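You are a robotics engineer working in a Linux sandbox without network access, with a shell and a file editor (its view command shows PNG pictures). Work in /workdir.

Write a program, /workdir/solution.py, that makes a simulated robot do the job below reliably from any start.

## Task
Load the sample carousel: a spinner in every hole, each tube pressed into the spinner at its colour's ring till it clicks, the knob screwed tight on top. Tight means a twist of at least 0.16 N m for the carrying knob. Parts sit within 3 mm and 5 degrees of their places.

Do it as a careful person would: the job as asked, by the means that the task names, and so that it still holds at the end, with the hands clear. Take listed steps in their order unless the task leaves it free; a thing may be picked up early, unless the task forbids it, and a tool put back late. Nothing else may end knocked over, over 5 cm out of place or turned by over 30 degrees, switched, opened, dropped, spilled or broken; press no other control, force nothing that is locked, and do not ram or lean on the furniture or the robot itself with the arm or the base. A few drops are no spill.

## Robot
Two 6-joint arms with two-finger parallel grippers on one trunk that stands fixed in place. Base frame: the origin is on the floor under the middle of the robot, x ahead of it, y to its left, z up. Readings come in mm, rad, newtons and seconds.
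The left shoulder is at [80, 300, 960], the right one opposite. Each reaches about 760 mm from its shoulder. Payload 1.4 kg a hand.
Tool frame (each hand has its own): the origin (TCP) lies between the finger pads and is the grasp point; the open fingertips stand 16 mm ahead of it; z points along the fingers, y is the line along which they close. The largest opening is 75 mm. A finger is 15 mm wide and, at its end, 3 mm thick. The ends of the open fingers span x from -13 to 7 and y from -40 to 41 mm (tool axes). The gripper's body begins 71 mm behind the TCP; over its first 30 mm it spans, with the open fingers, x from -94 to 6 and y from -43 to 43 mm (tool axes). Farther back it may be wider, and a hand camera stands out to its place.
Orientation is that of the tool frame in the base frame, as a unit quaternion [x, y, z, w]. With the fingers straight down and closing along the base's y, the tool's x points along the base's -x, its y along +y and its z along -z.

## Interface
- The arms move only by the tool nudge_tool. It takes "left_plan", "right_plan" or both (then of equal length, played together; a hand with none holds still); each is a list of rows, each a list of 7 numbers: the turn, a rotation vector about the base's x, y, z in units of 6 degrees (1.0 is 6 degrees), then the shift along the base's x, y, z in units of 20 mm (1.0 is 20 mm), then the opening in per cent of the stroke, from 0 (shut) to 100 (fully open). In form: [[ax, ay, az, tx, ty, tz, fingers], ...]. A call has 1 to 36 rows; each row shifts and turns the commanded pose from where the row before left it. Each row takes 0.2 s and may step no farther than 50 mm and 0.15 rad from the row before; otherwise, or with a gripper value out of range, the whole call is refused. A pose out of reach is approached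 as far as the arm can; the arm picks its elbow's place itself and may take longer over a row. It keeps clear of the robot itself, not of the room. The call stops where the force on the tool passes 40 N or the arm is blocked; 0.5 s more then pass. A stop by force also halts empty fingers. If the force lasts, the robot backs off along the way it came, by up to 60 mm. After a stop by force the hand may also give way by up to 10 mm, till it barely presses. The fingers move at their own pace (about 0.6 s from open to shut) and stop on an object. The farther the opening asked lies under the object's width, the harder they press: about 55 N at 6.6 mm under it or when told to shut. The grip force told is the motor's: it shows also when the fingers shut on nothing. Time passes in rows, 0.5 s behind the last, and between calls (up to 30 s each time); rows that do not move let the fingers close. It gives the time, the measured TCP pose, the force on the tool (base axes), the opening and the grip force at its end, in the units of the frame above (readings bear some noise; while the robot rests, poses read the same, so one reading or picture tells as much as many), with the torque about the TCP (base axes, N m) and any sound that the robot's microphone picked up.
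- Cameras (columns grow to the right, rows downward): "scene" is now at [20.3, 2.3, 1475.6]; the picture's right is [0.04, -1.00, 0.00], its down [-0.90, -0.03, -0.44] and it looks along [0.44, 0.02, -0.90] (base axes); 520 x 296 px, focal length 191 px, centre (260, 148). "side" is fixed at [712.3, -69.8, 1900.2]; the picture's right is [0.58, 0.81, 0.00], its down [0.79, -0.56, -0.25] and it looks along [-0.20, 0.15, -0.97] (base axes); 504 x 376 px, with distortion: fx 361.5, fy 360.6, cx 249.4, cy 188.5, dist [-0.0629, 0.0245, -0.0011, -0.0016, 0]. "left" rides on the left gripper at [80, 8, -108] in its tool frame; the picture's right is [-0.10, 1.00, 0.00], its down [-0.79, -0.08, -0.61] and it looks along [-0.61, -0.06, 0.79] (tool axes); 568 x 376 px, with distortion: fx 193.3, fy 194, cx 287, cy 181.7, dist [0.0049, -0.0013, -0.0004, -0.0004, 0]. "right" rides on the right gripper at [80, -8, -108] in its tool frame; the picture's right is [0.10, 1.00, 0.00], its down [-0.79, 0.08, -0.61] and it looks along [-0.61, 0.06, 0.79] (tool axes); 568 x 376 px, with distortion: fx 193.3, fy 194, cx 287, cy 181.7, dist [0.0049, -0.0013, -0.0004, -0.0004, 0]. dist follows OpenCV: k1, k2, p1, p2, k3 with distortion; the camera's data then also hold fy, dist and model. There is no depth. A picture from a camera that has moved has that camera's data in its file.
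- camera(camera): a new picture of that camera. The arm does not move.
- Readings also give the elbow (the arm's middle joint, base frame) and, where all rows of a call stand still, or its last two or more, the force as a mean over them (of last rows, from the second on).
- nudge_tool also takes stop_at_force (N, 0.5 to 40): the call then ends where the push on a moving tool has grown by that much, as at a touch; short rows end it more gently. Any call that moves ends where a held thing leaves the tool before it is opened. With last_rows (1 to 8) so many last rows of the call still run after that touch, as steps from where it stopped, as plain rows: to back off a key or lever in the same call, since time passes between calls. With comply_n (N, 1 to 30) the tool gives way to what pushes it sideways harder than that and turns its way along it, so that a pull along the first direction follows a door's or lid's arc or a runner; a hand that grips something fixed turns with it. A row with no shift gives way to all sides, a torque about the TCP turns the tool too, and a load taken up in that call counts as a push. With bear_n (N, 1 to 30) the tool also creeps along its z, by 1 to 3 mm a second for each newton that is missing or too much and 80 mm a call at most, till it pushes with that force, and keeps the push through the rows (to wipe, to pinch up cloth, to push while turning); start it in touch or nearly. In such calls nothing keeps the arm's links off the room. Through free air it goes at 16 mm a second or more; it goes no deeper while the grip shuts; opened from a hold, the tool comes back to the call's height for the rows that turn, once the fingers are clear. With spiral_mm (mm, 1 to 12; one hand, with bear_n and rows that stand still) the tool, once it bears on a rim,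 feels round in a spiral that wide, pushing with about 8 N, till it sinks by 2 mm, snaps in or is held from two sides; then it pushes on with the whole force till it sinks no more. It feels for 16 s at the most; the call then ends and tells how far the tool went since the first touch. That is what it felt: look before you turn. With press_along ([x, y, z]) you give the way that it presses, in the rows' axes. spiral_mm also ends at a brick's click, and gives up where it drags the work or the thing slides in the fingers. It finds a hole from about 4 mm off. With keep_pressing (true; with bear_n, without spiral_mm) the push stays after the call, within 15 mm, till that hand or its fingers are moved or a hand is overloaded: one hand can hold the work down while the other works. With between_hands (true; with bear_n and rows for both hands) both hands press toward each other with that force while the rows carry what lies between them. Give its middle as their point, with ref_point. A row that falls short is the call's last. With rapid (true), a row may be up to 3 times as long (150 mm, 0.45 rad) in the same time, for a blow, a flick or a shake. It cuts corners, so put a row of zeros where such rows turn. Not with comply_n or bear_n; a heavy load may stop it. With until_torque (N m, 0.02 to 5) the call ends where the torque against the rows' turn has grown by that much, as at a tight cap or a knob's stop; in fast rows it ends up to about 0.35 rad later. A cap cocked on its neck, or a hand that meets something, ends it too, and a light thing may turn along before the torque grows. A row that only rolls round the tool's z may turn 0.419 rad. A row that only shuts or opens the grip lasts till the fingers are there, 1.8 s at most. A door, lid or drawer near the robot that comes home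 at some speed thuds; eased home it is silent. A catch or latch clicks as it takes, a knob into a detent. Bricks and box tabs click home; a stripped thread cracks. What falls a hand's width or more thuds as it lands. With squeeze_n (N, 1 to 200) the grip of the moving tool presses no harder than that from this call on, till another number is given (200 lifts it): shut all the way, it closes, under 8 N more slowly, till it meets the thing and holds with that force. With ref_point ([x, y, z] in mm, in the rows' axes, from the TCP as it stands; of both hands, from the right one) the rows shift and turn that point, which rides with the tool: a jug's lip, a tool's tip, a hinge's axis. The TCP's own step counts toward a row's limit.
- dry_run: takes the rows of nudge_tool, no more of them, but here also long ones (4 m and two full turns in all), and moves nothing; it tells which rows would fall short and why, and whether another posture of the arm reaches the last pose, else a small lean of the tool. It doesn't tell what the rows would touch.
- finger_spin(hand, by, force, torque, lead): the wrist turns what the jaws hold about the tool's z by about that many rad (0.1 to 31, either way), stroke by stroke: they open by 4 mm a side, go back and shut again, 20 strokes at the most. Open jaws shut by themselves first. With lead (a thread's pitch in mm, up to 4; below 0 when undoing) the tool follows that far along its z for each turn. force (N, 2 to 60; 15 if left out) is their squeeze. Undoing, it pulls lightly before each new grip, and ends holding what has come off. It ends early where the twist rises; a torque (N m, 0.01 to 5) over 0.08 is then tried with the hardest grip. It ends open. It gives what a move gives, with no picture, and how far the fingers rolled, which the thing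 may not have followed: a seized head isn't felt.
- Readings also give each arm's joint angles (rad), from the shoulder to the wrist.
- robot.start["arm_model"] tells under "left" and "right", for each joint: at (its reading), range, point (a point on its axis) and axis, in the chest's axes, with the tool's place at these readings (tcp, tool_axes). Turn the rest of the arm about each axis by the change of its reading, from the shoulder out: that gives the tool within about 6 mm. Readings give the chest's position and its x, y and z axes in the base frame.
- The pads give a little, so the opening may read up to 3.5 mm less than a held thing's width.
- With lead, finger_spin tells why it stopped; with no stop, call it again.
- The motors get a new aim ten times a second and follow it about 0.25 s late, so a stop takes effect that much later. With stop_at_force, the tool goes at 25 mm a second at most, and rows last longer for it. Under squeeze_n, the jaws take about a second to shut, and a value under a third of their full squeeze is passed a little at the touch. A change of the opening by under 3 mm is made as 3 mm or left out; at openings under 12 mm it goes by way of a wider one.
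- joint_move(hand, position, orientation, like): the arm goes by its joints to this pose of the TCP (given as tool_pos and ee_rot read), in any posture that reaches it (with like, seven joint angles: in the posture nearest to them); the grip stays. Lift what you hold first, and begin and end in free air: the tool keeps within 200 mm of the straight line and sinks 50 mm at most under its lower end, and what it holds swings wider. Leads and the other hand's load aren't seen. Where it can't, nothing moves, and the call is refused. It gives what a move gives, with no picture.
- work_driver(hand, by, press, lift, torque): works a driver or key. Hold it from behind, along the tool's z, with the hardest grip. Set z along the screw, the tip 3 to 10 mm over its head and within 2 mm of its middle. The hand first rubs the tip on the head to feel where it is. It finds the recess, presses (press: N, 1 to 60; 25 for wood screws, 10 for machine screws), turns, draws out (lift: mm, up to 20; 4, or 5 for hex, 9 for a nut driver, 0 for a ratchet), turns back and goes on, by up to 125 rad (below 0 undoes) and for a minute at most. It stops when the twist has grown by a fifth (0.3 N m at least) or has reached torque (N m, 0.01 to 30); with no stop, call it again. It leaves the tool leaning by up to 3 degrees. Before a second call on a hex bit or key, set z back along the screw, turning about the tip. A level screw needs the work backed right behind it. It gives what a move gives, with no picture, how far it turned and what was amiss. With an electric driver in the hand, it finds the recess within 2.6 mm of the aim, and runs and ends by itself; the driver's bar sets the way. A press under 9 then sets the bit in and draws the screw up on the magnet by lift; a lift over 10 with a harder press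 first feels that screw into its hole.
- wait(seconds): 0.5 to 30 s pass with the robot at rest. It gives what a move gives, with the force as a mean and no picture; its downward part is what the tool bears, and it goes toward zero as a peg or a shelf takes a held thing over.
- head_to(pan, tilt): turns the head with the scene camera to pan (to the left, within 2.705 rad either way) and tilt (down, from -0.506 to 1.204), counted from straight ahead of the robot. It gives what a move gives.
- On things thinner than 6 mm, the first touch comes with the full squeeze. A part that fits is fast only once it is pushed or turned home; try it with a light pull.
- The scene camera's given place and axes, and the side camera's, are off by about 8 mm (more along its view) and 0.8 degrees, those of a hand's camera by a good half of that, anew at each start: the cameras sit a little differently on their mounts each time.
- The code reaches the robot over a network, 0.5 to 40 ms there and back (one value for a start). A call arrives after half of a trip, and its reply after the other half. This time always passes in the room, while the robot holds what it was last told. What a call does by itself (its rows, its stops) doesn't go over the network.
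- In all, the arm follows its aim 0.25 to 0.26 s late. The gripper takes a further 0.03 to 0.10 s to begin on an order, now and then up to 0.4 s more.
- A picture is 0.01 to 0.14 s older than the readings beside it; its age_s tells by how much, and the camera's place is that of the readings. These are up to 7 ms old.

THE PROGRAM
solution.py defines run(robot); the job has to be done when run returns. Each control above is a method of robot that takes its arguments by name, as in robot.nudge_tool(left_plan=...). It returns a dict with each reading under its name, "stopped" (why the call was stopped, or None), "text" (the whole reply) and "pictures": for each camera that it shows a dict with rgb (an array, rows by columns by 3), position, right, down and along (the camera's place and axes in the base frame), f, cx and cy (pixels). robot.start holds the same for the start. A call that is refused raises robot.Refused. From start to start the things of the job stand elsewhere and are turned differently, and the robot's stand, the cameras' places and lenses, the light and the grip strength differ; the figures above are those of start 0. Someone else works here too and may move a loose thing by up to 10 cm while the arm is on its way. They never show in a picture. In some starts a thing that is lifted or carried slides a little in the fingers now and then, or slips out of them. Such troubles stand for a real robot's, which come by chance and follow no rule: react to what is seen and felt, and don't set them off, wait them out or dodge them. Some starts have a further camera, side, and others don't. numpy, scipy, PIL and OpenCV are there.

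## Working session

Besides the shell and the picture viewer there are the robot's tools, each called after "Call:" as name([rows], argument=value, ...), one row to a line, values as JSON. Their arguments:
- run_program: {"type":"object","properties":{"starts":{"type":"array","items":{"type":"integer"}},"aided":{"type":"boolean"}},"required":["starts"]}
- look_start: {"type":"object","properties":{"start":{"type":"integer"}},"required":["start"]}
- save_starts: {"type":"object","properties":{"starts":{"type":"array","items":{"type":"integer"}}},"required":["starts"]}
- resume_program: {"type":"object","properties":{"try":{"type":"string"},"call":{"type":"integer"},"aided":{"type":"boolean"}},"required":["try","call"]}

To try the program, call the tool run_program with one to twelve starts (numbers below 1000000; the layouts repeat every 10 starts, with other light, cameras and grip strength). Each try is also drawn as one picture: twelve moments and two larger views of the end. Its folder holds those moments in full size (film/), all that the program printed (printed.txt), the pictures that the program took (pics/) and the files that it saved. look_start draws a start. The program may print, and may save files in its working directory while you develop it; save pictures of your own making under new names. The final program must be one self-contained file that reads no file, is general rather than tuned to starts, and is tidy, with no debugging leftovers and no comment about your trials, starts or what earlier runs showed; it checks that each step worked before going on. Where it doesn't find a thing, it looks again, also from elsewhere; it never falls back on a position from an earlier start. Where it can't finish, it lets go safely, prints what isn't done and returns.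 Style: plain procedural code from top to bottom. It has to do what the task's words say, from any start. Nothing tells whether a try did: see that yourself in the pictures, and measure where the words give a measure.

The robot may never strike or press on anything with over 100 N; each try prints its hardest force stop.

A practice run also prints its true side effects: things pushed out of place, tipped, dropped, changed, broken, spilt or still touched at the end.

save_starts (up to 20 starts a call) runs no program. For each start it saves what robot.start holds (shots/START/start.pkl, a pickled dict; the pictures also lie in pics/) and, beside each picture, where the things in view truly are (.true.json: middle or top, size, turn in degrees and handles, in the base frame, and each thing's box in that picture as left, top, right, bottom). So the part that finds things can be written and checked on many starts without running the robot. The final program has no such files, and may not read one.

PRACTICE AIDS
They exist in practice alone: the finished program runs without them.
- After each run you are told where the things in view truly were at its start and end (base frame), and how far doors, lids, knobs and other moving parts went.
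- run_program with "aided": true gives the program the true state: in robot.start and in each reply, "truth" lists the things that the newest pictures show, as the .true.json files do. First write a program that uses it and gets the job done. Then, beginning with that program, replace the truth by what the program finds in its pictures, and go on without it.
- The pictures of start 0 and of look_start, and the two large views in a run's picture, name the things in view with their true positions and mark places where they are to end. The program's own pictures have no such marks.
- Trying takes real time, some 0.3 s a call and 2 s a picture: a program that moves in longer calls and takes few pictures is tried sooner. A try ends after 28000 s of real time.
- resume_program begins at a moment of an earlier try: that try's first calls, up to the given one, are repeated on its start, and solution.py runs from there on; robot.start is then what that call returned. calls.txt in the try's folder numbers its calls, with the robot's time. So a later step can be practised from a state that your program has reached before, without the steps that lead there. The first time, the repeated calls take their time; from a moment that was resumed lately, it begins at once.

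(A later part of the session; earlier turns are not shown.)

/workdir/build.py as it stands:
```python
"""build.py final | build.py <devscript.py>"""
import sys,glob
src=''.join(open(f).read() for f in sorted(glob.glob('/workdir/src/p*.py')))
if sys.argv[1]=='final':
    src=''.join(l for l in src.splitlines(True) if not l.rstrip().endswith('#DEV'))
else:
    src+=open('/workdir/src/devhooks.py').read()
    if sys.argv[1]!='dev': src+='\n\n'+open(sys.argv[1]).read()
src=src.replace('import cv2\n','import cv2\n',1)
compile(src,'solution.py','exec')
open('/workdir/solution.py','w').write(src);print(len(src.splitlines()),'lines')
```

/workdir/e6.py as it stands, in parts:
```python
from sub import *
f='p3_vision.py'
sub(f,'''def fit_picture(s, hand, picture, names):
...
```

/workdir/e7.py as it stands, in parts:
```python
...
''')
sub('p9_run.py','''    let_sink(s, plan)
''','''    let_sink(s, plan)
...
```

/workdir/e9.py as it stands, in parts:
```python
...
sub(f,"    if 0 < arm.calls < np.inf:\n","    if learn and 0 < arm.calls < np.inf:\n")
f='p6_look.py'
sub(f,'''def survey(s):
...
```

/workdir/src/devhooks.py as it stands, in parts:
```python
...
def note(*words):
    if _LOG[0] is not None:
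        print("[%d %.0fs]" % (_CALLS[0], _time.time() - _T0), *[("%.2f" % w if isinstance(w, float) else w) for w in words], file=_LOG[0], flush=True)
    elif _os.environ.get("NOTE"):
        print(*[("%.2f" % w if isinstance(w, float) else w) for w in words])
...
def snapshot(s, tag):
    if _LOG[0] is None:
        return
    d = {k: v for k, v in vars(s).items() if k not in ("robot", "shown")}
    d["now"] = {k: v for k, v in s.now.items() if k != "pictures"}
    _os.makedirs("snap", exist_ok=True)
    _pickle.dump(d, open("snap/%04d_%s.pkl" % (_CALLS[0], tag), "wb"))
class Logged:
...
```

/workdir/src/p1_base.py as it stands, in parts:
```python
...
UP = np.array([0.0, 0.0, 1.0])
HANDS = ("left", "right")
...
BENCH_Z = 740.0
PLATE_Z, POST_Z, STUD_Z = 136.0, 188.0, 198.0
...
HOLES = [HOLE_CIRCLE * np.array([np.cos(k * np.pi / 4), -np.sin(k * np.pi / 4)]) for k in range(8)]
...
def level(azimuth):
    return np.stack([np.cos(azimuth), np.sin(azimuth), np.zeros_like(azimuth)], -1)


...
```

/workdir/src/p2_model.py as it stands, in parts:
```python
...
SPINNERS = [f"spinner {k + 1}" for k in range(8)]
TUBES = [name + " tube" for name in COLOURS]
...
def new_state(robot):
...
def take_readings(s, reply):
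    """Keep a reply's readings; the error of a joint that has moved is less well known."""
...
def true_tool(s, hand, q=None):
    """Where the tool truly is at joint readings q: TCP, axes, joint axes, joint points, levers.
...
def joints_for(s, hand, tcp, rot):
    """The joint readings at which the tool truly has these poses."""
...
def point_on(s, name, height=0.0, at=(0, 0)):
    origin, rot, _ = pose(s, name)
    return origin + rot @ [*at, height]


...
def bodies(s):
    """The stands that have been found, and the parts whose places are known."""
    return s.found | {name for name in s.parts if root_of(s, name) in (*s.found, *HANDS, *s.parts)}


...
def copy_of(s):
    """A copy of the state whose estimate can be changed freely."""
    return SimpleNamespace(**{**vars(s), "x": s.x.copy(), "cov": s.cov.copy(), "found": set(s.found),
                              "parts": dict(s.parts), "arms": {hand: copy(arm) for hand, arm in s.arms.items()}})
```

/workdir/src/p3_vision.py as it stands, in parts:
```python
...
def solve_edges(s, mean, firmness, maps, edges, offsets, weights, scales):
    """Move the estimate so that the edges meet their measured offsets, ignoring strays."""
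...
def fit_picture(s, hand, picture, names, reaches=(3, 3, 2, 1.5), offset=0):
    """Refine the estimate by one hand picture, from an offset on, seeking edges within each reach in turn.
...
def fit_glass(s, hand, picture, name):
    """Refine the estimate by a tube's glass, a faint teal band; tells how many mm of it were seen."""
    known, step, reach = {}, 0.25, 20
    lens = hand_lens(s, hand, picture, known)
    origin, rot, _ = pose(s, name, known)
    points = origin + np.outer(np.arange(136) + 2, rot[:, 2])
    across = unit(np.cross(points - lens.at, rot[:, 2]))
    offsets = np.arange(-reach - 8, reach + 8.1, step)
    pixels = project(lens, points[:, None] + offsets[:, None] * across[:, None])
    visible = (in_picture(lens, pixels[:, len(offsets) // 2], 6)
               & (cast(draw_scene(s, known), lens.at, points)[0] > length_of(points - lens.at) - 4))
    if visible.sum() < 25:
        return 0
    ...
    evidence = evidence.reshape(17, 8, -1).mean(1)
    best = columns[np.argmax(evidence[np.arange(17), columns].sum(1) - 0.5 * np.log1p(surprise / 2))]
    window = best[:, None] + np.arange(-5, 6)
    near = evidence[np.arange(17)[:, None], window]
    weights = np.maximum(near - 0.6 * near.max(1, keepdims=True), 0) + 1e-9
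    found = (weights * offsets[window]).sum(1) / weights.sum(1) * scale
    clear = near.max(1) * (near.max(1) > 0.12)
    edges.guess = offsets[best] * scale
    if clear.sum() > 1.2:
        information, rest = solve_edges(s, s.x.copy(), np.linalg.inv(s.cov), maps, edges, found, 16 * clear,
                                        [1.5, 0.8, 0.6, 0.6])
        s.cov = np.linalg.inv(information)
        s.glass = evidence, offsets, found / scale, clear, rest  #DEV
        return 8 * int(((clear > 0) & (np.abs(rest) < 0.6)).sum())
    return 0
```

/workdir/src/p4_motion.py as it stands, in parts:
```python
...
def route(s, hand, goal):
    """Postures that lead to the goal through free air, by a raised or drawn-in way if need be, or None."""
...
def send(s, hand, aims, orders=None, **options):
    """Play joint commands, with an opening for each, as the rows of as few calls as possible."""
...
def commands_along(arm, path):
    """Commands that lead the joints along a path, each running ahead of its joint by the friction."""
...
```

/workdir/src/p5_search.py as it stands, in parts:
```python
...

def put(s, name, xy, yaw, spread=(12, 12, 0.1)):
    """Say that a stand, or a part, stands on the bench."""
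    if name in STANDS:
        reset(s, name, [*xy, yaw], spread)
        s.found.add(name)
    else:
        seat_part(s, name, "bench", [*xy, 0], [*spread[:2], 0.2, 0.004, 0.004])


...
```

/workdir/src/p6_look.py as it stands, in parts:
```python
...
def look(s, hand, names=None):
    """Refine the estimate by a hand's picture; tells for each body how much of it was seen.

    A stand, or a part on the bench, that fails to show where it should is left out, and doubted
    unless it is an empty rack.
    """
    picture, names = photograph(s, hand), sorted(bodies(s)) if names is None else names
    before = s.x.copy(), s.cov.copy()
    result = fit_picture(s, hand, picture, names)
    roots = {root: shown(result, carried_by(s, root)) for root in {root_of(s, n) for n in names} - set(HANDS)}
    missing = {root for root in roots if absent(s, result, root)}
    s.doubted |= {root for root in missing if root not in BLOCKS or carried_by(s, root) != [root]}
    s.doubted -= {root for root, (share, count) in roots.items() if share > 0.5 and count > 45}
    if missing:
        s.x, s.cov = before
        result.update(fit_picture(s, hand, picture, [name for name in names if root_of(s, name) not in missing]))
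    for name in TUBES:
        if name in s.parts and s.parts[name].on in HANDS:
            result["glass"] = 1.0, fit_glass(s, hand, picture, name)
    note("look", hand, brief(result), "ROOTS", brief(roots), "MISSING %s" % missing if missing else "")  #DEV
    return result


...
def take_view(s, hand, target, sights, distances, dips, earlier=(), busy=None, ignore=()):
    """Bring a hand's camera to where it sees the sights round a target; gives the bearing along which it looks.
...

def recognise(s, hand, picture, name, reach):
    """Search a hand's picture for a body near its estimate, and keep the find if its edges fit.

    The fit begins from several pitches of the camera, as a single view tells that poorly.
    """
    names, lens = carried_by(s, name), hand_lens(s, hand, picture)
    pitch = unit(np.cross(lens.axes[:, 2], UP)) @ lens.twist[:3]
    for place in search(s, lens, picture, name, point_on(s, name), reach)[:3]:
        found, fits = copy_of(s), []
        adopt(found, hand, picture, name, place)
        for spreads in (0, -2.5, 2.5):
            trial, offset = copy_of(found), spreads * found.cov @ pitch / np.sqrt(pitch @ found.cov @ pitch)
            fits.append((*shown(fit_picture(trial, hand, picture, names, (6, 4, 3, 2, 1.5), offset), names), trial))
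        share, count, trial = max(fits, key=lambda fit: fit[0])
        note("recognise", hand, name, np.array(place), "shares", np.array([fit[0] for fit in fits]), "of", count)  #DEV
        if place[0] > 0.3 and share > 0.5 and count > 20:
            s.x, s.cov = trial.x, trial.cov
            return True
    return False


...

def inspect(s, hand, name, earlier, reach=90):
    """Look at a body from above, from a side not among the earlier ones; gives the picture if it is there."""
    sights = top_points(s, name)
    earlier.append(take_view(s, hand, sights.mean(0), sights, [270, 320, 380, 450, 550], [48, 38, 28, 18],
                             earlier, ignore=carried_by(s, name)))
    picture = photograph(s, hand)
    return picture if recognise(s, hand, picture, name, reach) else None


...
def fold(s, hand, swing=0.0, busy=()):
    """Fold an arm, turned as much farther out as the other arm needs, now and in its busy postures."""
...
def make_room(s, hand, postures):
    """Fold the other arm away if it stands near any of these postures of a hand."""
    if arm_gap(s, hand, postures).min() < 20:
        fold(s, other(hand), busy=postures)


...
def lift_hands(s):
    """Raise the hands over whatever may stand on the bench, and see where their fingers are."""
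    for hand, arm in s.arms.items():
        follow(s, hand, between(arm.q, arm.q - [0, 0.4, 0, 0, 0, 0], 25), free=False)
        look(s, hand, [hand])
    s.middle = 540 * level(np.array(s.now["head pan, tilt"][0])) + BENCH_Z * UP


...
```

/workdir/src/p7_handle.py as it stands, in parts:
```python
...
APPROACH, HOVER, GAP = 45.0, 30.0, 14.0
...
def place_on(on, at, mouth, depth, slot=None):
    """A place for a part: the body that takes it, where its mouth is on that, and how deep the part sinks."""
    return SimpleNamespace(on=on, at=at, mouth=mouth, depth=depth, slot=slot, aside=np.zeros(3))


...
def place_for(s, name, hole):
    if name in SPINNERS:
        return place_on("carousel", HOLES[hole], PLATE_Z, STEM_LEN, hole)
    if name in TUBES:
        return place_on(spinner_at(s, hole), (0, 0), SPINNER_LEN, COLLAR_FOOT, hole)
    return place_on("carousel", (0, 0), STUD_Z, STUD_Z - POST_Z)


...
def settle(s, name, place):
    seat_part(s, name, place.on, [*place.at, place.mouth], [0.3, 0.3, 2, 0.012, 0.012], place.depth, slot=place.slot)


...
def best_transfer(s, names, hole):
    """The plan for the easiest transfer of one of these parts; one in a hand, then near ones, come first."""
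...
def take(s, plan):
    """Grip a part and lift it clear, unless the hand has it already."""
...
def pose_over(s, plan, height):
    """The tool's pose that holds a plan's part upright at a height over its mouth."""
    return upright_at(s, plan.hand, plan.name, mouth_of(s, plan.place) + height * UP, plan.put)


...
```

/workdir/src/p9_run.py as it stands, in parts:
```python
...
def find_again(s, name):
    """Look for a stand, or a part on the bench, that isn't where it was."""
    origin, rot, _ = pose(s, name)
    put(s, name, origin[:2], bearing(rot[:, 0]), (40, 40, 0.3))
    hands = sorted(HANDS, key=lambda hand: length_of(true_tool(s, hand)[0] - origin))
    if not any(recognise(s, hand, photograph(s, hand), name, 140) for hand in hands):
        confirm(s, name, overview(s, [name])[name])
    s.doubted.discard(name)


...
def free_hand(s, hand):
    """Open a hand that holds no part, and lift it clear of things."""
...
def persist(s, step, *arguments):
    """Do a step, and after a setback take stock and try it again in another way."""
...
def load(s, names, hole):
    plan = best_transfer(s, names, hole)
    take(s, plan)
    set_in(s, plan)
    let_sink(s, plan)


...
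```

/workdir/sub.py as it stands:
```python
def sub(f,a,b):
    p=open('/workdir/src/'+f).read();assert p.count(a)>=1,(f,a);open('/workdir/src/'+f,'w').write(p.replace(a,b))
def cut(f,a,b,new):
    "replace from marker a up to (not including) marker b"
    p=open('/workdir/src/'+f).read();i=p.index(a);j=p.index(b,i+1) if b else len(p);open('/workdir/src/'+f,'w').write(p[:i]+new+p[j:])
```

View /workdir/v/a.png

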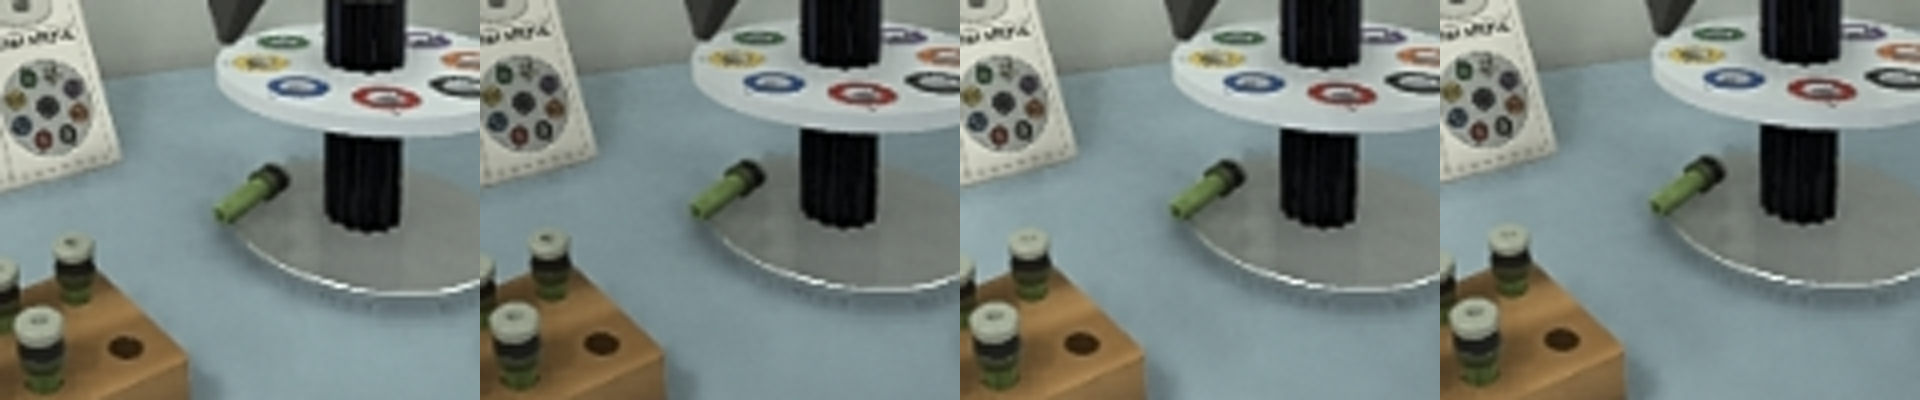

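```bash
cd /workdir; show(){ awk -F'[][ ]' -v a=$2 -v b=$3 '$2>=a && $2<=b' runs/026_start$1/log.txt | grep "^\[" | sed 's/look \(left\|right\).*ROOTS/look \1/' | cut -c1-210; echo; }; show 77 518 531; show 62 624 636; show 74 795 802; grep -A14 "SETBACK start_knob" runs/026_start74/log.txt | grep File | sed 's/.*, in //' | tr '\n' ' '; grep -A14 "SETBACK press" runs/026_start77/log.txt | grep File | sed 's/.*, in //' | tr '\n' ' '
```

```text
[518 1469s] follow right n 3 move [0.   0.74 0.   0.   0.   0.  ] miss [ 0.17 -0.63  0.69 -0.34  0.11  0.  ] mm [-1.83  1.26  3.05]
[518 1469s] lowered to -2.20 [-0.25  0.11] lean 0.37 48.87
[519 1473s] follow right n 3 move [-0.39 -0.15  3.44 -3.88 -0.84  0.11] miss [-0.07 -0.6   0.28  0.1  -0.07 -0.11] mm [-0.88 -1.06  4.37]
[520 1475s] look right  
[521 1477s] look left tube rack:0.83/183 carousel:0.66/349 
[521 1477s] ENTER [-0.46 -0.65 -9.52] F [4.2, 2.0, 0.3] in hand [-0.97 -0.02 -0.48  0.02  0.55]
[522 1489s] follow right n 23 move [  0.09   7.79  11.73 -19.5   -0.04   0.24] miss [-0.03 -0.28 -0.21  0.59  0.04 -0.24] mm [ 0.45 -0.49  2.82]
[522 1489s] LOWERED [   0.1    -0.73 -121.61] of 123.55 [1.1, 0.4, -0.5]
[524 1493s] follow right n 4 move [ 0.06 -2.7  -1.47  4.21 -0.01 -0.  ] miss [-0.06  0.35 -0.37  0.49 -0.1   0.  ] mm [ 0.25 -0.44 -2.93]
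[525 1495s] look left tube rack:0.80/183 carousel:0.73/359 
[526 1497s] look right carousel:0.58/520 
[526 1497s] SEATED white tube [ 0.92 25.    1.   45.  ] [ 0.12  0.03  2.54 -0.03 -0.14]
[526 1497s] PRESS white tube right 0.84 177.00 66.00
[528 1501s] follow right n 7 move [  4.56   0.36 -20.75  38.85  19.84  -3.37] miss [-0.21  2.45  1.27 -0.63 -0.36 -0.01] mm [ -2.19  -2.5  -35.66]
[529 1502s] SETBACK press ('white tube',) the right hand met something 
[529 1502s] PRESS white tube right 0.92 177.00 63.00
[530 1508s] follow left n 28 move [ -8.31 -91.1   77.01  24.75  56.48  37.01] miss [-0.4   0.11  0.11 -0.29 -0.39 -0.69] mm [ 0.98  0.77 -0.49]
[531 1510s] follow right n 5 move [  5.88   0.92 -10.86  16.03  28.1   10.71] miss [-0.04  1.78  1.24 -0.73 -0.25 -0.34] mm [ -1.47  -0.76 -27.43]

[624 1749s] look left carousel:0.73/736 tube rack:0.56/167 
[625 1751s] look right carousel:0.74/963 
[625 1751s] SEATED orange tube [ 0.88 32.    0.89 71.  ] [ 0.1  -0.07  2.19  0.06  0.25]
[625 1751s] PRESS orange tube right 0.70 177.00 42.00
[627 1754s] follow right n 13 move [ -0.02  17.33 -48.36  54.7   -0.21  -0.  ] miss [ 0.02 -1.12  1.44 -1.07 -0.08 -0.22] mm [-0.44  0.13  4.08]
[628 1756s] look right Srack:0.52/21 carousel:0.75/972 
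[629 1758s] follow right n 5 move [-0.02 -0.08  8.49 -7.71  0.03  0.31] miss [ 0.02  0.65 -0.41  0.2  -0.03  0.09] mm [ 0.17  0.52 -4.25]
[630 1760s] look right Srack:0.48/21 carousel:0.74/995 
[630 1760s] reach miss [-3.64 -0.52 -3.74]
[631 1761s] follow right n 1 move [-0.03 -0.72  0.37 -0.32  0.02 -0.24] miss [ 0.03  0.32  0.26 -0.03 -0.02 -0.04] mm [-1.06 -0.13 -4.83]
[632 1763s] look right Srack:0.27/22 carousel:0.74/989 
[632 1763s] reach miss [-3.85 -0.24 -3.01]
[633 1764s] follow right n 1 move [-0.03 -0.36 -0.23  0.02  0.    0.16] miss [ 0.03 -0.1  -0.45 -0.02 -0.   -0.16] mm [1.49 0.89 3.98]
[634 1765s] look right Srack:0.43/21 carousel:0.77/1013 
[634 1765s] reach miss [ 4.41 -0.26  2.43]
[635 1767s] follow right n 1 move [-0.03  0.14  0.54 -0.02  0.01  0.16] miss [ 0.03 -0.14  0.95  0.02 -0.01 -0.16] mm [-3.18 -1.32 -4.76]
[636 1768s] look right Srack:0.57/23 carousel:0.75/971 
[636 1768s] reach miss [-6.31 -0.23 -1.45]
[636 1768s] SETBACK press ('orange tube',) the fingers did not get round the orange tube 

[795 2285s] look left carousel:0.86/815 tube rack:0.59/70 
[795 2285s] line up: miss [-0.54 -0.57] gap 12.49 lean 0.66 in hand [ 1.26  0.01  0.38 -0.26  2.16]
[796 2289s] follow right n 6 move [0.   1.75 0.   0.   0.   0.  ] miss [ 0.11 -0.26  0.11 -0.4   0.06  0.  ] mm [0.26 1.24 2.91]
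[796 2289s] lowered to -1.56 [ 0.34 -0.04] lean 0.53 68.30
[797 2293s] follow right n 1 move [-0.3  -0.32  1.27 -1.35 -0.78  0.05] miss [ 0.13 -0.2  -0.18  0.03  0.38  0.  ] mm [0.46 0.56 3.05]
[798 2295s] look right Srack:0.58/45 carousel:0.69/953 
[799 2297s] look left carousel:0.85/790 tube rack:0.64/70 
[799 2297s] ENTER [-0.38 -0.32 -1.88] F [4.3, 1.9, 0.6] in hand [ 1.18  0.02  0.55 -0.23  2.9 ]
[800 2303s] TEXT nudge_tool None ['right hand out of reach, approached as far as the arm can: row 9 (row 9: the arm would meet the other arm; short by 2.0 mm and 0.122 rad)']
[801 2305s] SETBACK start_knob () the right arm stopped: the other arm was in its way 

persist start_knob twist follow send persist press come_near go_first travel 
```

```bash
cd /workdir; cat > ed.py <<'EOF'
from sub import *
# glass: an update is kept only if much of the glass agrees with it
cut('p3_vision.py','    if clear.sum() > 1.2:',None,'''    before = s.x
    information, rest = solve_edges(s, before, np.linalg.inv(s.cov), maps, edges, found, 16 * clear,
                                    [1.5, 0.8, 0.6, 0.6])
    seen = 8 * int(((clear > 0) & (np.abs(rest) < 0.6)).sum())
    s.glass = evidence, offsets, found / scale, clear, rest  #DEV
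    if clear.sum() < 1.2 or seen < 48:
        s.x = before
        return 0
    s.cov = np.linalg.inv(information)
    return seen
''')
sub('p3_vision.py','tells how many mm of it were seen."""','tells how many mm of it were seen.\n\n    Too short a stretch is not used, as it may be a shadow or an edge behind the tube.\n    """')
sub('p5_search.py','spread=(12, 12, 0.1)','spread=(40, 40, 0.2)')
sub('p9_run.py',', (40, 40, 0.3))',')')
sub('p6_look.py','def inspect(s, hand, name, earlier, reach=90):','def inspect(s, hand, name, earlier):')
sub('p6_look.py','''    return picture if recognise(s, hand, picture, name, reach) else None''','''    return picture if recognise(s, hand, picture, name) else None''')
sub('p6_look.py','def recognise(s, hand, picture, name, reach):','def recognise(s, hand, picture, name):')
sub('p6_look.py','point_on(s, name), reach)[:3]','point_on(s, name), 140)[:3]')
sub('p9_run.py','name, 140) for hand in hands','name) for hand in hands')
EOF
python ed.py; grep -n "def line_up" -B3 -A22 src/p7_handle.py | head -5; cat > x12.py <<'EOF'
def run(robot):
    robot = Logged(robot)
    s = new_state(robot)
    rng = np.random.default_rng(int(abs(robot.start["left_tool_pos"][0] * 1000)) + _os.getpid())
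    lift_hands(s)
    persist(s, survey)
    snapshot(s, "done")
    holes = rng.permutation(8)
    for k, kind in enumerate(["spinner", "tube", "spinner", "tube", "spinner", "knob"]):
        try:
            s.tried, s.doubted = [], set()
            hole = int(holes[k])
            t = copy_of(s)
            names = [n for n in SPINNERS if n in s.parts] if kind == "spinner" else [TUBES[hole]] if kind == "tube" else ["knob"]
            if kind == "tube":
                n = [n for n in SPINNERS if n in s.parts][0]
                settle(t, n, place_for(t, n, hole))
            plan = best_transfer(t, names, hole)
            if kind == "tube":
                plan.place = place_on("carousel", HOLES[hole], PLATE_Z + 22, 100)
            take(s, plan)
            hand, arm = plan.hand, s.arms[plan.hand]
            goal = joints_for(s, hand, *pose_over(s, plan, HOVER))
            make_room(s, hand, np.linspace(arm.q, goal, 5)[1:])
            path = route(s, hand, goal)
            n = max(int(len(path) * rng.uniform(0.05, 0.95)), 1)
            aims, _ = commands_along(arm, path[:n + 3])
            send(s, hand, aims, [0] * max(len(aims) - 3, 0) + [arm.opening + 7] * min(3, len(aims)))
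            note("DROP", plan.name, "at", true_tool(s, hand, path[min(n + 1, len(path) - 1)])[0], n, len(path))
            del s.parts[plan.name]
            take_readings(s, s.robot.wait(seconds=4))
            spot = true_tool(s, hand)[0] * [1, 1, 0] + BENCH_Z * UP
            seen = {}
            for h in HANDS:
                fold(s, h)
            for h in HANDS:
                earlier = []
                for _ in range(2):
                    sights = spot + level(np.arange(8) * np.pi / 4) * 120
                    earlier.append(take_view(s, h, spot, sights, [380, 450, 550], [58, 48, 38], earlier))
                    o = s.robot.camera(camera=h); snapshot(s, h)
                    fit_picture(s, h, o["pictures"][h], sorted(bodies(s)))
                    for tr in o.get("truth") or []:
                        if any(w in tr["name"] for w in ("spinner", "tube", "knob")) and "rack" not in tr["name"]:
                            z = tr.get("middle", tr.get("top"))[2]
                            if abs(z - 783) > 1 and abs(z - 836) > 1:
                                seen[tr["name"], tuple(np.round(tr.get("middle", tr.get("top"))))] = tr
                fold(s, h)
            for key, tr in seen.items():
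                note("TRUE", tr)
        except Setback as e:
            note("SETBACK", e)
            for h in HANDS:
                with suppress(Setback):
                    free_hand(s, h)
EOF
python build.py x12.py; python - <<'EOF'
import json,glob
print(str(json.load(open(glob.glob('/workdir/shots/0/*scene*.true.json')[0] if glob.glob('/workdir/shots/0/*scene*.true.json') else glob.glob('/workdir/shots/0/pics/*scene*.true.json')[0])))[:700])
EOF
```

```text
271-                     [side], busy, [name, plan.place.on] if name in TUBES else [name])
272-
273-
274:def line_up(s, plan):
275-    """Watch a held part and move it till it stands upright just over its mouth."""
2370 lines
{'time_s': 0.0, 'things': [{'name': 'sample carousel', 'centre': [583.0, 21.0, 839.0], 'size': [208.0, 208.0, 198.0], 'yaw': -91.0, 'tilt': 0, 'foot_top_z': [740.0, 938.0], 'box': [235, 65, 287, 121]}, {'name': 'carousel spinner', 'centre': [498.0, 190.0, 783.0], 'size': [25.0, 25.0, 74.0], 'yaw': 16.0, 'tilt': 0, 'foot_top_z': [746.0, 820.0], 'box': [217, 106, 224, 115]}, {'name': 'carousel spinner', 'centre': [484.0, 238.0, 783.0], 'size': [25.0, 25.0, 74.0], 'yaw': 41.0, 'tilt': 0, 'foot_top_z': [746.0, 820.0], 'box': [205, 108, 212, 117]}, {'name': 'carousel spinner', 'centre': [470.0, 286.0, 783.0], 'size': [25.0, 25.0, 74.0], 'yaw': 66.0, 'tilt': 0, 'foot_top_z': [746.0, 820.0], 'box':
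```

```bash
cd /workdir; python - <<'EOF'
s=open('x12.py').read()
s=s.replace('tr.get("middle", tr.get("top"))','tr["centre"]').replace('if abs(z - 783) > 1 and abs(z - 836) > 1:','if tr["tilt"] > 5 or abs(z - 783) > 1 and abs(z - 836) > 1 and abs(z - 755) > 1:')
s=s.replace('note("TRUE", tr)','note("TRUE", {k: v for k, v in tr.items() if k != "box"})')
open('x12.py','w').write(s)
EOF
python build.py x12.py
```

```text
2370 lines
```

Call:
run_program(starts=[0,1,3,4,7,9], aided=true)

```text
start 0: the program ran to its end; ended at 511 s after 183 calls; force stops 0; side effects: none; picture: runs/027_start0/film.png
truly, at the start (base frame, mm): sample carousel middle [583.0, 21.0, 839.0], turned -91.0 degrees; carousel spinner middle [498.0, 190.0, 783.0], turned 16.0 degrees; carousel spinner middle [484.0, 238.0, 783.0], turned 41.0 degrees; carousel spinner middle [470.0, 286.0, 783.0], turned 66.0 degrees; carousel spinner middle [457.0, 334.0, 783.0], turned 91.0 degrees; carousel spinner middle [549.0, 204.0, 783.0], turned 116.0 degrees; carousel spinner middle [536.0, 252.0, 783.0], turned 141.0 degrees; carousel spinner middle [522.0, 300.0, 783.0], turned 166.0 degrees; carousel spinner middle [509.0, 349.0, 783.0], turned -169.0 degrees; red-capped tube middle [479.0, -233.0, 836.0], turned 17.0 degrees; blue-capped tube middle [414.0, -200.0, 836.0], turned 17.0 degrees; yellow-capped tube middle [451.0, -137.0, 836.0], turned 17.0 degrees; green-capped tube middle [441.0, -296.0, 836.0], turned 17.0 degrees; white-capped tube middle [400.0, -153.0, 836.0], turned 17.0 degrees; purple-capped tube middle [464.0, -185.0, 836.0], turned 17.0 degrees; orange-capped tube middle [427.0, -248.0, 836.0], turned 17.0 degrees
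truly, at the end (base frame, mm): sample carousel middle [583.0, 21.0, 839.0], turned -91.0 degrees; carousel spinner middle [498.0, 190.0, 783.0], turned 16.0 degrees; carousel spinner middle [477.0, 126.0, 751.0], turned 90.0 degrees; carousel spinner middle [634.0, 172.0, 751.0], turned 76.0 degrees; carousel spinner middle [490.0, 317.0, 821.0], turned 90.0 degrees; carousel spinner middle [549.0, 204.0, 783.0], turned 116.0 degrees; carousel spinner middle [536.0, 252.0, 783.0], turned 141.0 degrees; carousel spinner middle [522.0, 300.0, 783.0], turned 166.0 degrees; carousel spinner middle [509.0, 349.0, 783.0], turned -169.0 degrees; red-capped tube middle [407.0, -49.0, 744.0], turned -124.0 degrees; blue-capped tube middle [414.0, -200.0, 836.0], turned 17.0 degrees; yellow-capped tube middle [451.0, -137.0, 836.0], turned 17.0 degrees; green-capped tube middle [441.0, -296.0, 836.0], turned 17.0 degrees; white-capped tube middle [400.0, -153.0, 836.0], turned 17.0 degrees; purple-capped tube middle [464.0, -185.0, 836.0], turned 17.0 degrees; orange-capped tube middle [427.0, -248.0, 836.0], turned 17.0 degrees

start 1: the program ran to its end; ended at 531 s after 185 calls; force stops 0; side effects: none; picture: runs/027_start1/film.png
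truly, at the start (base frame, mm): sample carousel middle [629.0, 33.0, 839.0], turned -89.0 degrees; carousel spinner middle [531.0, 201.0, 783.0], turned 10.0 degrees; carousel spinner middle [522.0, 250.0, 783.0], turned 35.0 degrees; carousel spinner middle [513.0, 299.0, 783.0], turned 60.0 degrees; carousel spinner middle [505.0, 348.0, 783.0], turned 85.0 degrees; carousel spinner middle [584.0, 210.0, 783.0], turned 110.0 degrees; carousel spinner middle [576.0, 259.0, 783.0], turned 135.0 degrees; carousel spinner middle [567.0, 309.0, 783.0], turned 160.0 degrees; carousel spinner middle [558.0, 358.0, 783.0], turned -175.0 degrees; red-capped tube middle [505.0, -265.0, 836.0], turned 8.0 degrees; blue-capped tube middle [445.0, -224.0, 836.0], turned 8.0 degrees; yellow-capped tube middle [491.0, -166.0, 836.0], turned 8.0 degrees; green-capped tube middle [462.0, -323.0, 836.0], turned 13.0 degrees; white-capped tube middle [438.0, -174.0, 836.0], turned 8.0 degrees; purple-capped tube middle [499.0, -215.0, 836.0], turned 8.0 degrees; orange-capped tube middle [452.0, -274.0, 836.0], turned 15.0 degrees
truly, at the end (base frame, mm): sample carousel middle [629.0, 33.0, 839.0], turned -89.0 degrees; carousel spinner middle [531.0, 201.0, 783.0], turned 10.0 degrees; carousel spinner middle [522.0, 250.0, 783.0], turned 35.0 degrees; carousel spinner middle [526.0, 271.0, 821.0], turned 56.0 degrees; carousel spinner middle [419.0, -121.0, 751.0], turned 112.0 degrees; carousel spinner middle [584.0, 210.0, 783.0], turned 110.0 degrees; carousel spinner middle [576.0, 259.0, 783.0], turned 135.0 degrees; carousel spinner middle [567.0, 309.0, 783.0], turned 160.0 degrees; carousel spinner middle [686.0, -10.0, 885.0], turned 82.0 degrees; red-capped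 tube middle [508.0, -265.0, 836.0], turned 8.0 degrees; blue-capped tube middle [448.0, -223.0, 836.0], turned 8.0 degrees; yellow-capped tube middle [524.0, -122.0, 744.0], turned -6.0 degrees; green-capped tube middle [462.0, -323.0, 836.0], turned 13.0 degrees; white-capped tube middle [440.0, -174.0, 836.0], turned 8.0 degrees; purple-capped tube middle [657.0, -114.0, 744.0], turned 105.0 degrees; orange-capped tube middle [453.0, -274.0, 836.0], turned 15.0 degrees

start 3: the program ran to its end; ended at 504 s after 183 calls; force stops 0; side effects: run tube blue broken; picture: runs/027_start3/film.png
truly, at the start (base frame, mm): sample carousel middle [571.0, 79.0, 839.0], turned -95.0 degrees; carousel spinner middle [393.0, 276.0, 783.0], turned -39.0 degrees; carousel spinner middle [424.0, 315.0, 783.0], turned -14.0 degrees; carousel spinner middle [456.0, 354.0, 783.0], turned 11.0 degrees; carousel spinner middle [487.0, 393.0, 783.0], turned 36.0 degrees; carousel spinner middle [435.0, 243.0, 783.0], turned 61.0 degrees; carousel spinner middle [466.0, 282.0, 783.0], turned 86.0 degrees; carousel spinner middle [498.0, 320.0, 783.0], turned 111.0 degrees; carousel spinner middle [529.0, 359.0, 783.0], turned 136.0 degrees; red-capped tube middle [517.0, -217.0, 836.0], turned -7.0 degrees; blue-capped tube middle [471.0, -162.0, 836.0], turned -7.0 degrees; yellow-capped tube middle [531.0, -118.0, 836.0], turned -7.0 degrees; green-capped tube middle [458.0, -260.0, 836.0], turned -7.0 degrees; white-capped tube middle [477.0, -112.0, 836.0], turned -7.0 degrees; purple-capped tube middle [523.0, -167.0, 836.0], turned -7.0 degrees; orange-capped tube middle [463.0, -211.0, 836.0], turned -7.0 degrees
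truly, at the end (base frame, mm): sample carousel middle [571.0, 79.0, 839.0], turned -95.0 degrees; carousel spinner middle [441.0, 137.0, 777.0], turned -155.0 degrees; carousel spinner middle [576.0, 154.0, 911.0], turned -46.0 degrees; carousel spinner middle [456.0, 354.0, 783.0], turned 11.0 degrees; carousel spinner middle [487.0, 393.0, 783.0], turned 36.0 degrees; carousel spinner middle [494.0, 146.0, 760.0], turned 42.0 degrees; carousel spinner middle [466.0, 281.0, 783.0], turned 86.0 degrees; carousel spinner middle [498.0, 320.0, 783.0], turned 111.0 degrees; carousel spinner middle [529.0, 359.0, 783.0], turned 136.0 degrees; red-capped tube middle [517.0, -217.0, 836.0], turned -7.0 degrees; blue-capped tube middle [2136.0, 5428.0, -60000.0], turned 109.0 degrees; yellow-capped tube middle [531.0, -118.0, 836.0], turned -7.0 degrees; green-capped tube middle [458.0, -260.0, 836.0], turned -7.0 degrees; white-capped tube middle [477.0, -112.0, 836.0], turned -7.0 degrees; purple-capped tube middle [523.0, -167.0, 836.0], turned -7.0 degrees; orange-capped tube middle [463.0, -211.0, 836.0], turned -7.0 degrees

start 4: the program ran to its end; ended at 549 s after 187 calls; force stops 0; side effects: carousel knob on the floor; picture: runs/027_start4/film.png
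truly, at the start (base frame, mm): sample carousel middle [616.0, 48.0, 839.0], turned -93.0 degrees; carousel spinner middle [511.0, 241.0, 783.0], turned 21.0 degrees; carousel spinner middle [493.0, 288.0, 783.0], turned 46.0 degrees; carousel spinner middle [475.0, 334.0, 783.0], turned 71.0 degrees; carousel spinner middle [457.0, 381.0, 783.0], turned 96.0 degrees; carousel spinner middle [561.0, 260.0, 783.0], turned 121.0 degrees; carousel spinner middle [543.0, 307.0, 783.0], turned 146.0 degrees; carousel spinner middle [526.0, 354.0, 783.0], turned 171.0 degrees; carousel spinner middle [508.0, 400.0, 783.0], turned -164.0 degrees; red-capped tube middle [521.0, -285.0, 836.0], turned 3.0 degrees; blue-capped tube middle [466.0, -238.0, 836.0], turned 3.0 degrees; yellow-capped tube middle [517.0, -185.0, 836.0], turned 3.0 degrees; green-capped tube middle [469.0, -338.0, 836.0], turned 3.0 degrees; white-capped tube middle [463.0, -188.0, 836.0], turned 3.0 degrees; purple-capped tube middle [517.0, -235.0, 836.0], turned 3.0 degrees; orange-capped tube middle [466.0, -288.0, 836.0], turned 3.0 degrees
truly, at the end (base frame, mm): sample carousel middle [616.0, 48.0, 839.0], turned -93.0 degrees; carousel spinner middle [683.0, 90.0, 885.0], turned -159.0 degrees; carousel spinner middle [493.0, 288.0, 783.0], turned 46.0 degrees; carousel spinner middle [621.0, -8.0, 885.0], turned 56.0 degrees; carousel spinner middle [679.0, 269.0, 751.0], turned 90.0 degrees; carousel spinner middle [561.0, 260.0, 783.0], turned 121.0 degrees; carousel spinner middle [543.0, 307.0, 783.0], turned 146.0 degrees; carousel spinner middle [526.0, 354.0, 783.0], turned 171.0 degrees; carousel spinner middle [508.0, 400.0, 783.0], turned -164.0 degrees; red-capped tube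 middle [521.0, -285.0, 836.0], turned 3.0 degrees; blue-capped tube middle [466.0, -238.0, 836.0], turned 3.0 degrees; yellow-capped tube middle [567.0, -122.0, 744.0], turned 8.0 degrees; green-capped tube middle [469.0, -338.0, 836.0], turned 3.0 degrees; white-capped tube middle [463.0, -188.0, 836.0], turned 3.0 degrees; purple-capped tube middle [517.0, -235.0, 836.0], turned 3.0 degrees; orange-capped tube middle [466.0, -288.0, 836.0], turned 3.0 degrees

start 7: the program ran to its end; ended at 466 s after 166 calls; force stops 0; side effects: none; picture: runs/027_start7/film.png
truly, at the start (base frame, mm): sample carousel middle [589.0, 31.0, 839.0], turned -87.0 degrees; carousel spinner middle [425.0, 229.0, 783.0], turned -7.0 degrees; carousel spinner middle [431.0, 279.0, 783.0], turned 18.0 degrees; carousel spinner middle [437.0, 329.0, 783.0], turned 43.0 degrees; carousel spinner middle [443.0, 378.0, 783.0], turned 68.0 degrees; carousel spinner middle [479.0, 223.0, 783.0], turned 93.0 degrees; carousel spinner middle [485.0, 272.0, 783.0], turned 118.0 degrees; carousel spinner middle [491.0, 322.0, 783.0], turned 143.0 degrees; carousel spinner middle [497.0, 372.0, 783.0], turned 168.0 degrees; red-capped tube middle [518.0, -262.0, 836.0], turned 35.0 degrees; blue-capped tube middle [447.0, -251.0, 836.0], turned 35.0 degrees; yellow-capped tube middle [462.0, -179.0, 836.0], turned 35.0 degrees; green-capped tube middle [502.0, -334.0, 836.0], turned 35.0 degrees; white-capped tube middle [418.0, -210.0, 836.0], turned 35.0 degrees; purple-capped tube middle [489.0, -221.0, 836.0], turned 35.0 degrees; orange-capped tube middle [474.0, -293.0, 836.0], turned 35.0 degrees
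truly, at the end (base frame, mm): sample carousel middle [589.0, 31.0, 839.0], turned -87.0 degrees; carousel spinner middle [505.0, 164.0, 751.0], turned 24.0 degrees; carousel spinner middle [575.0, 197.0, 751.0], turned -73.0 degrees; carousel spinner middle [419.0, -45.0, 751.0], turned -7.0 degrees; carousel spinner middle [479.0, 223.0, 783.0], turned 93.0 degrees; carousel spinner middle [485.0, 272.0, 783.0], turned 118.0 degrees; carousel spinner middle [491.0, 322.0, 783.0], turned 143.0 degrees; red-capped tube middle [518.0, -262.0, 836.0], turned 35.0 degrees; blue-capped tube middle [447.0, -251.0, 836.0], turned 35.0 degrees; yellow-capped tube middle [462.0, -179.0, 836.0], turned 35.0 degrees; green-capped tube middle [502.0, -334.0, 836.0], turned 35.0 degrees; white-capped tube middle [418.0, -210.0, 836.0], turned 35.0 degrees; purple-capped tube middle [489.0, -221.0, 836.0], turned 35.0 degrees; orange-capped tube middle [-162.0, -248.0, 4.0], turned -107.0 degrees; black-capped tube middle [576.0, -147.0, 744.0], turned 121.0 degrees; carrying knob middle [381.0, -50.0, 755.0], turned -23.0 degrees

start 9: the program crashed; ended at 298 s after 109 calls; force stops 0; side effects: run spinner on the floor; run spinner on the floor; picture: runs/027_start9/film.png
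truly, at the start (base frame, mm): sample carousel middle [364.0, 433.0, 839.0], turned -48.0 degrees; carousel spinner middle [216.0, 563.0, 783.0], turned 31.0 degrees; carousel spinner middle [190.0, 606.0, 783.0], turned 56.0 degrees; carousel spinner middle [164.0, 649.0, 783.0], turned 81.0 degrees; carousel spinner middle [138.0, 692.0, 783.0], turned 106.0 degrees; carousel spinner middle [262.0, 591.0, 783.0], turned 131.0 degrees; carousel spinner middle [236.0, 634.0, 783.0], turned 156.0 degrees; carousel spinner middle [211.0, 677.0, 783.0], turned -179.0 degrees; carousel spinner middle [185.0, 720.0, 783.0], turned -154.0 degrees; red-capped tube middle [496.0, 159.0, 836.0], turned 22.0 degrees; blue-capped tube middle [429.0, 184.0, 836.0], turned 22.0 degrees; yellow-capped tube middle [460.0, 251.0, 836.0], turned 22.0 degrees; green-capped tube middle [465.0, 92.0, 836.0], turned 22.0 degrees; white-capped tube middle [410.0, 231.0, 836.0], turned 22.0 degrees; purple-capped tube middle [477.0, 205.0, 836.0], turned 22.0 degrees; orange-capped tube middle [446.0, 138.0, 836.0], turned 22.0 degrees
truly, at the end (base frame, mm): sample carousel middle [412.0, 393.0, 839.0], turned -46.0 degrees; carousel spinner middle [-108.0, 364.0, 11.0], turned 78.0 degrees; carousel spinner middle [-93.0, 326.0, 11.0], turned 75.0 degrees; carousel spinner middle [164.0, 649.0, 783.0], turned 81.0 degrees; carousel spinner middle [138.0, 692.0, 783.0], turned 106.0 degrees; carousel spinner middle [262.0, 591.0, 783.0], turned 131.0 degrees; carousel spinner middle [236.0, 634.0, 783.0], turned 156.0 degrees; carousel spinner middle [211.0, 677.0, 783.0], turned -179.0 degrees; carousel spinner middle [185.0, 720.0, 783.0], turned -154.0 degrees; red-capped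 tube middle [496.0, 159.0, 836.0], turned 22.0 degrees; blue-capped tube middle [429.0, 184.0, 836.0], turned 22.0 degrees; yellow-capped tube middle [460.0, 251.0, 836.0], turned 22.0 degrees; green-capped tube middle [465.0, 92.0, 836.0], turned 22.0 degrees; white-capped tube middle [410.0, 231.0, 836.0], turned 22.0 degrees; purple-capped tube middle [477.0, 205.0, 836.0], turned 22.0 degrees; orange-capped tube middle [446.0, 138.0, 836.0], turned 22.0 degrees
Traceback (most recent call last):
  File "solution.py", line 2355, in run
    earlier.append(take_view(s, h, spot, sights, [380, 450, 550], [58, 48, 38], earlier))
                   ~~~~~~~~~^^^^^^^^^^^^^^^^^^^^^^^^^^^^^^^^^^^^^^^^^^^^^^^^^^^^^^^^^^^^
  File "solution.py", line 1282, in take_view
    k = clearest(s, hand, views, sights, busy, ignore)
  File "solution.py", line 1269, in clearest
    note("hidden", (best[0] - views.cost[best[1] or 0]) / 10)  #DEV
                              ~~~~~~~~~~^^^^^^^^^^^^^^
IndexError: index 0 is out of bounds for axis 0 with size 0
```

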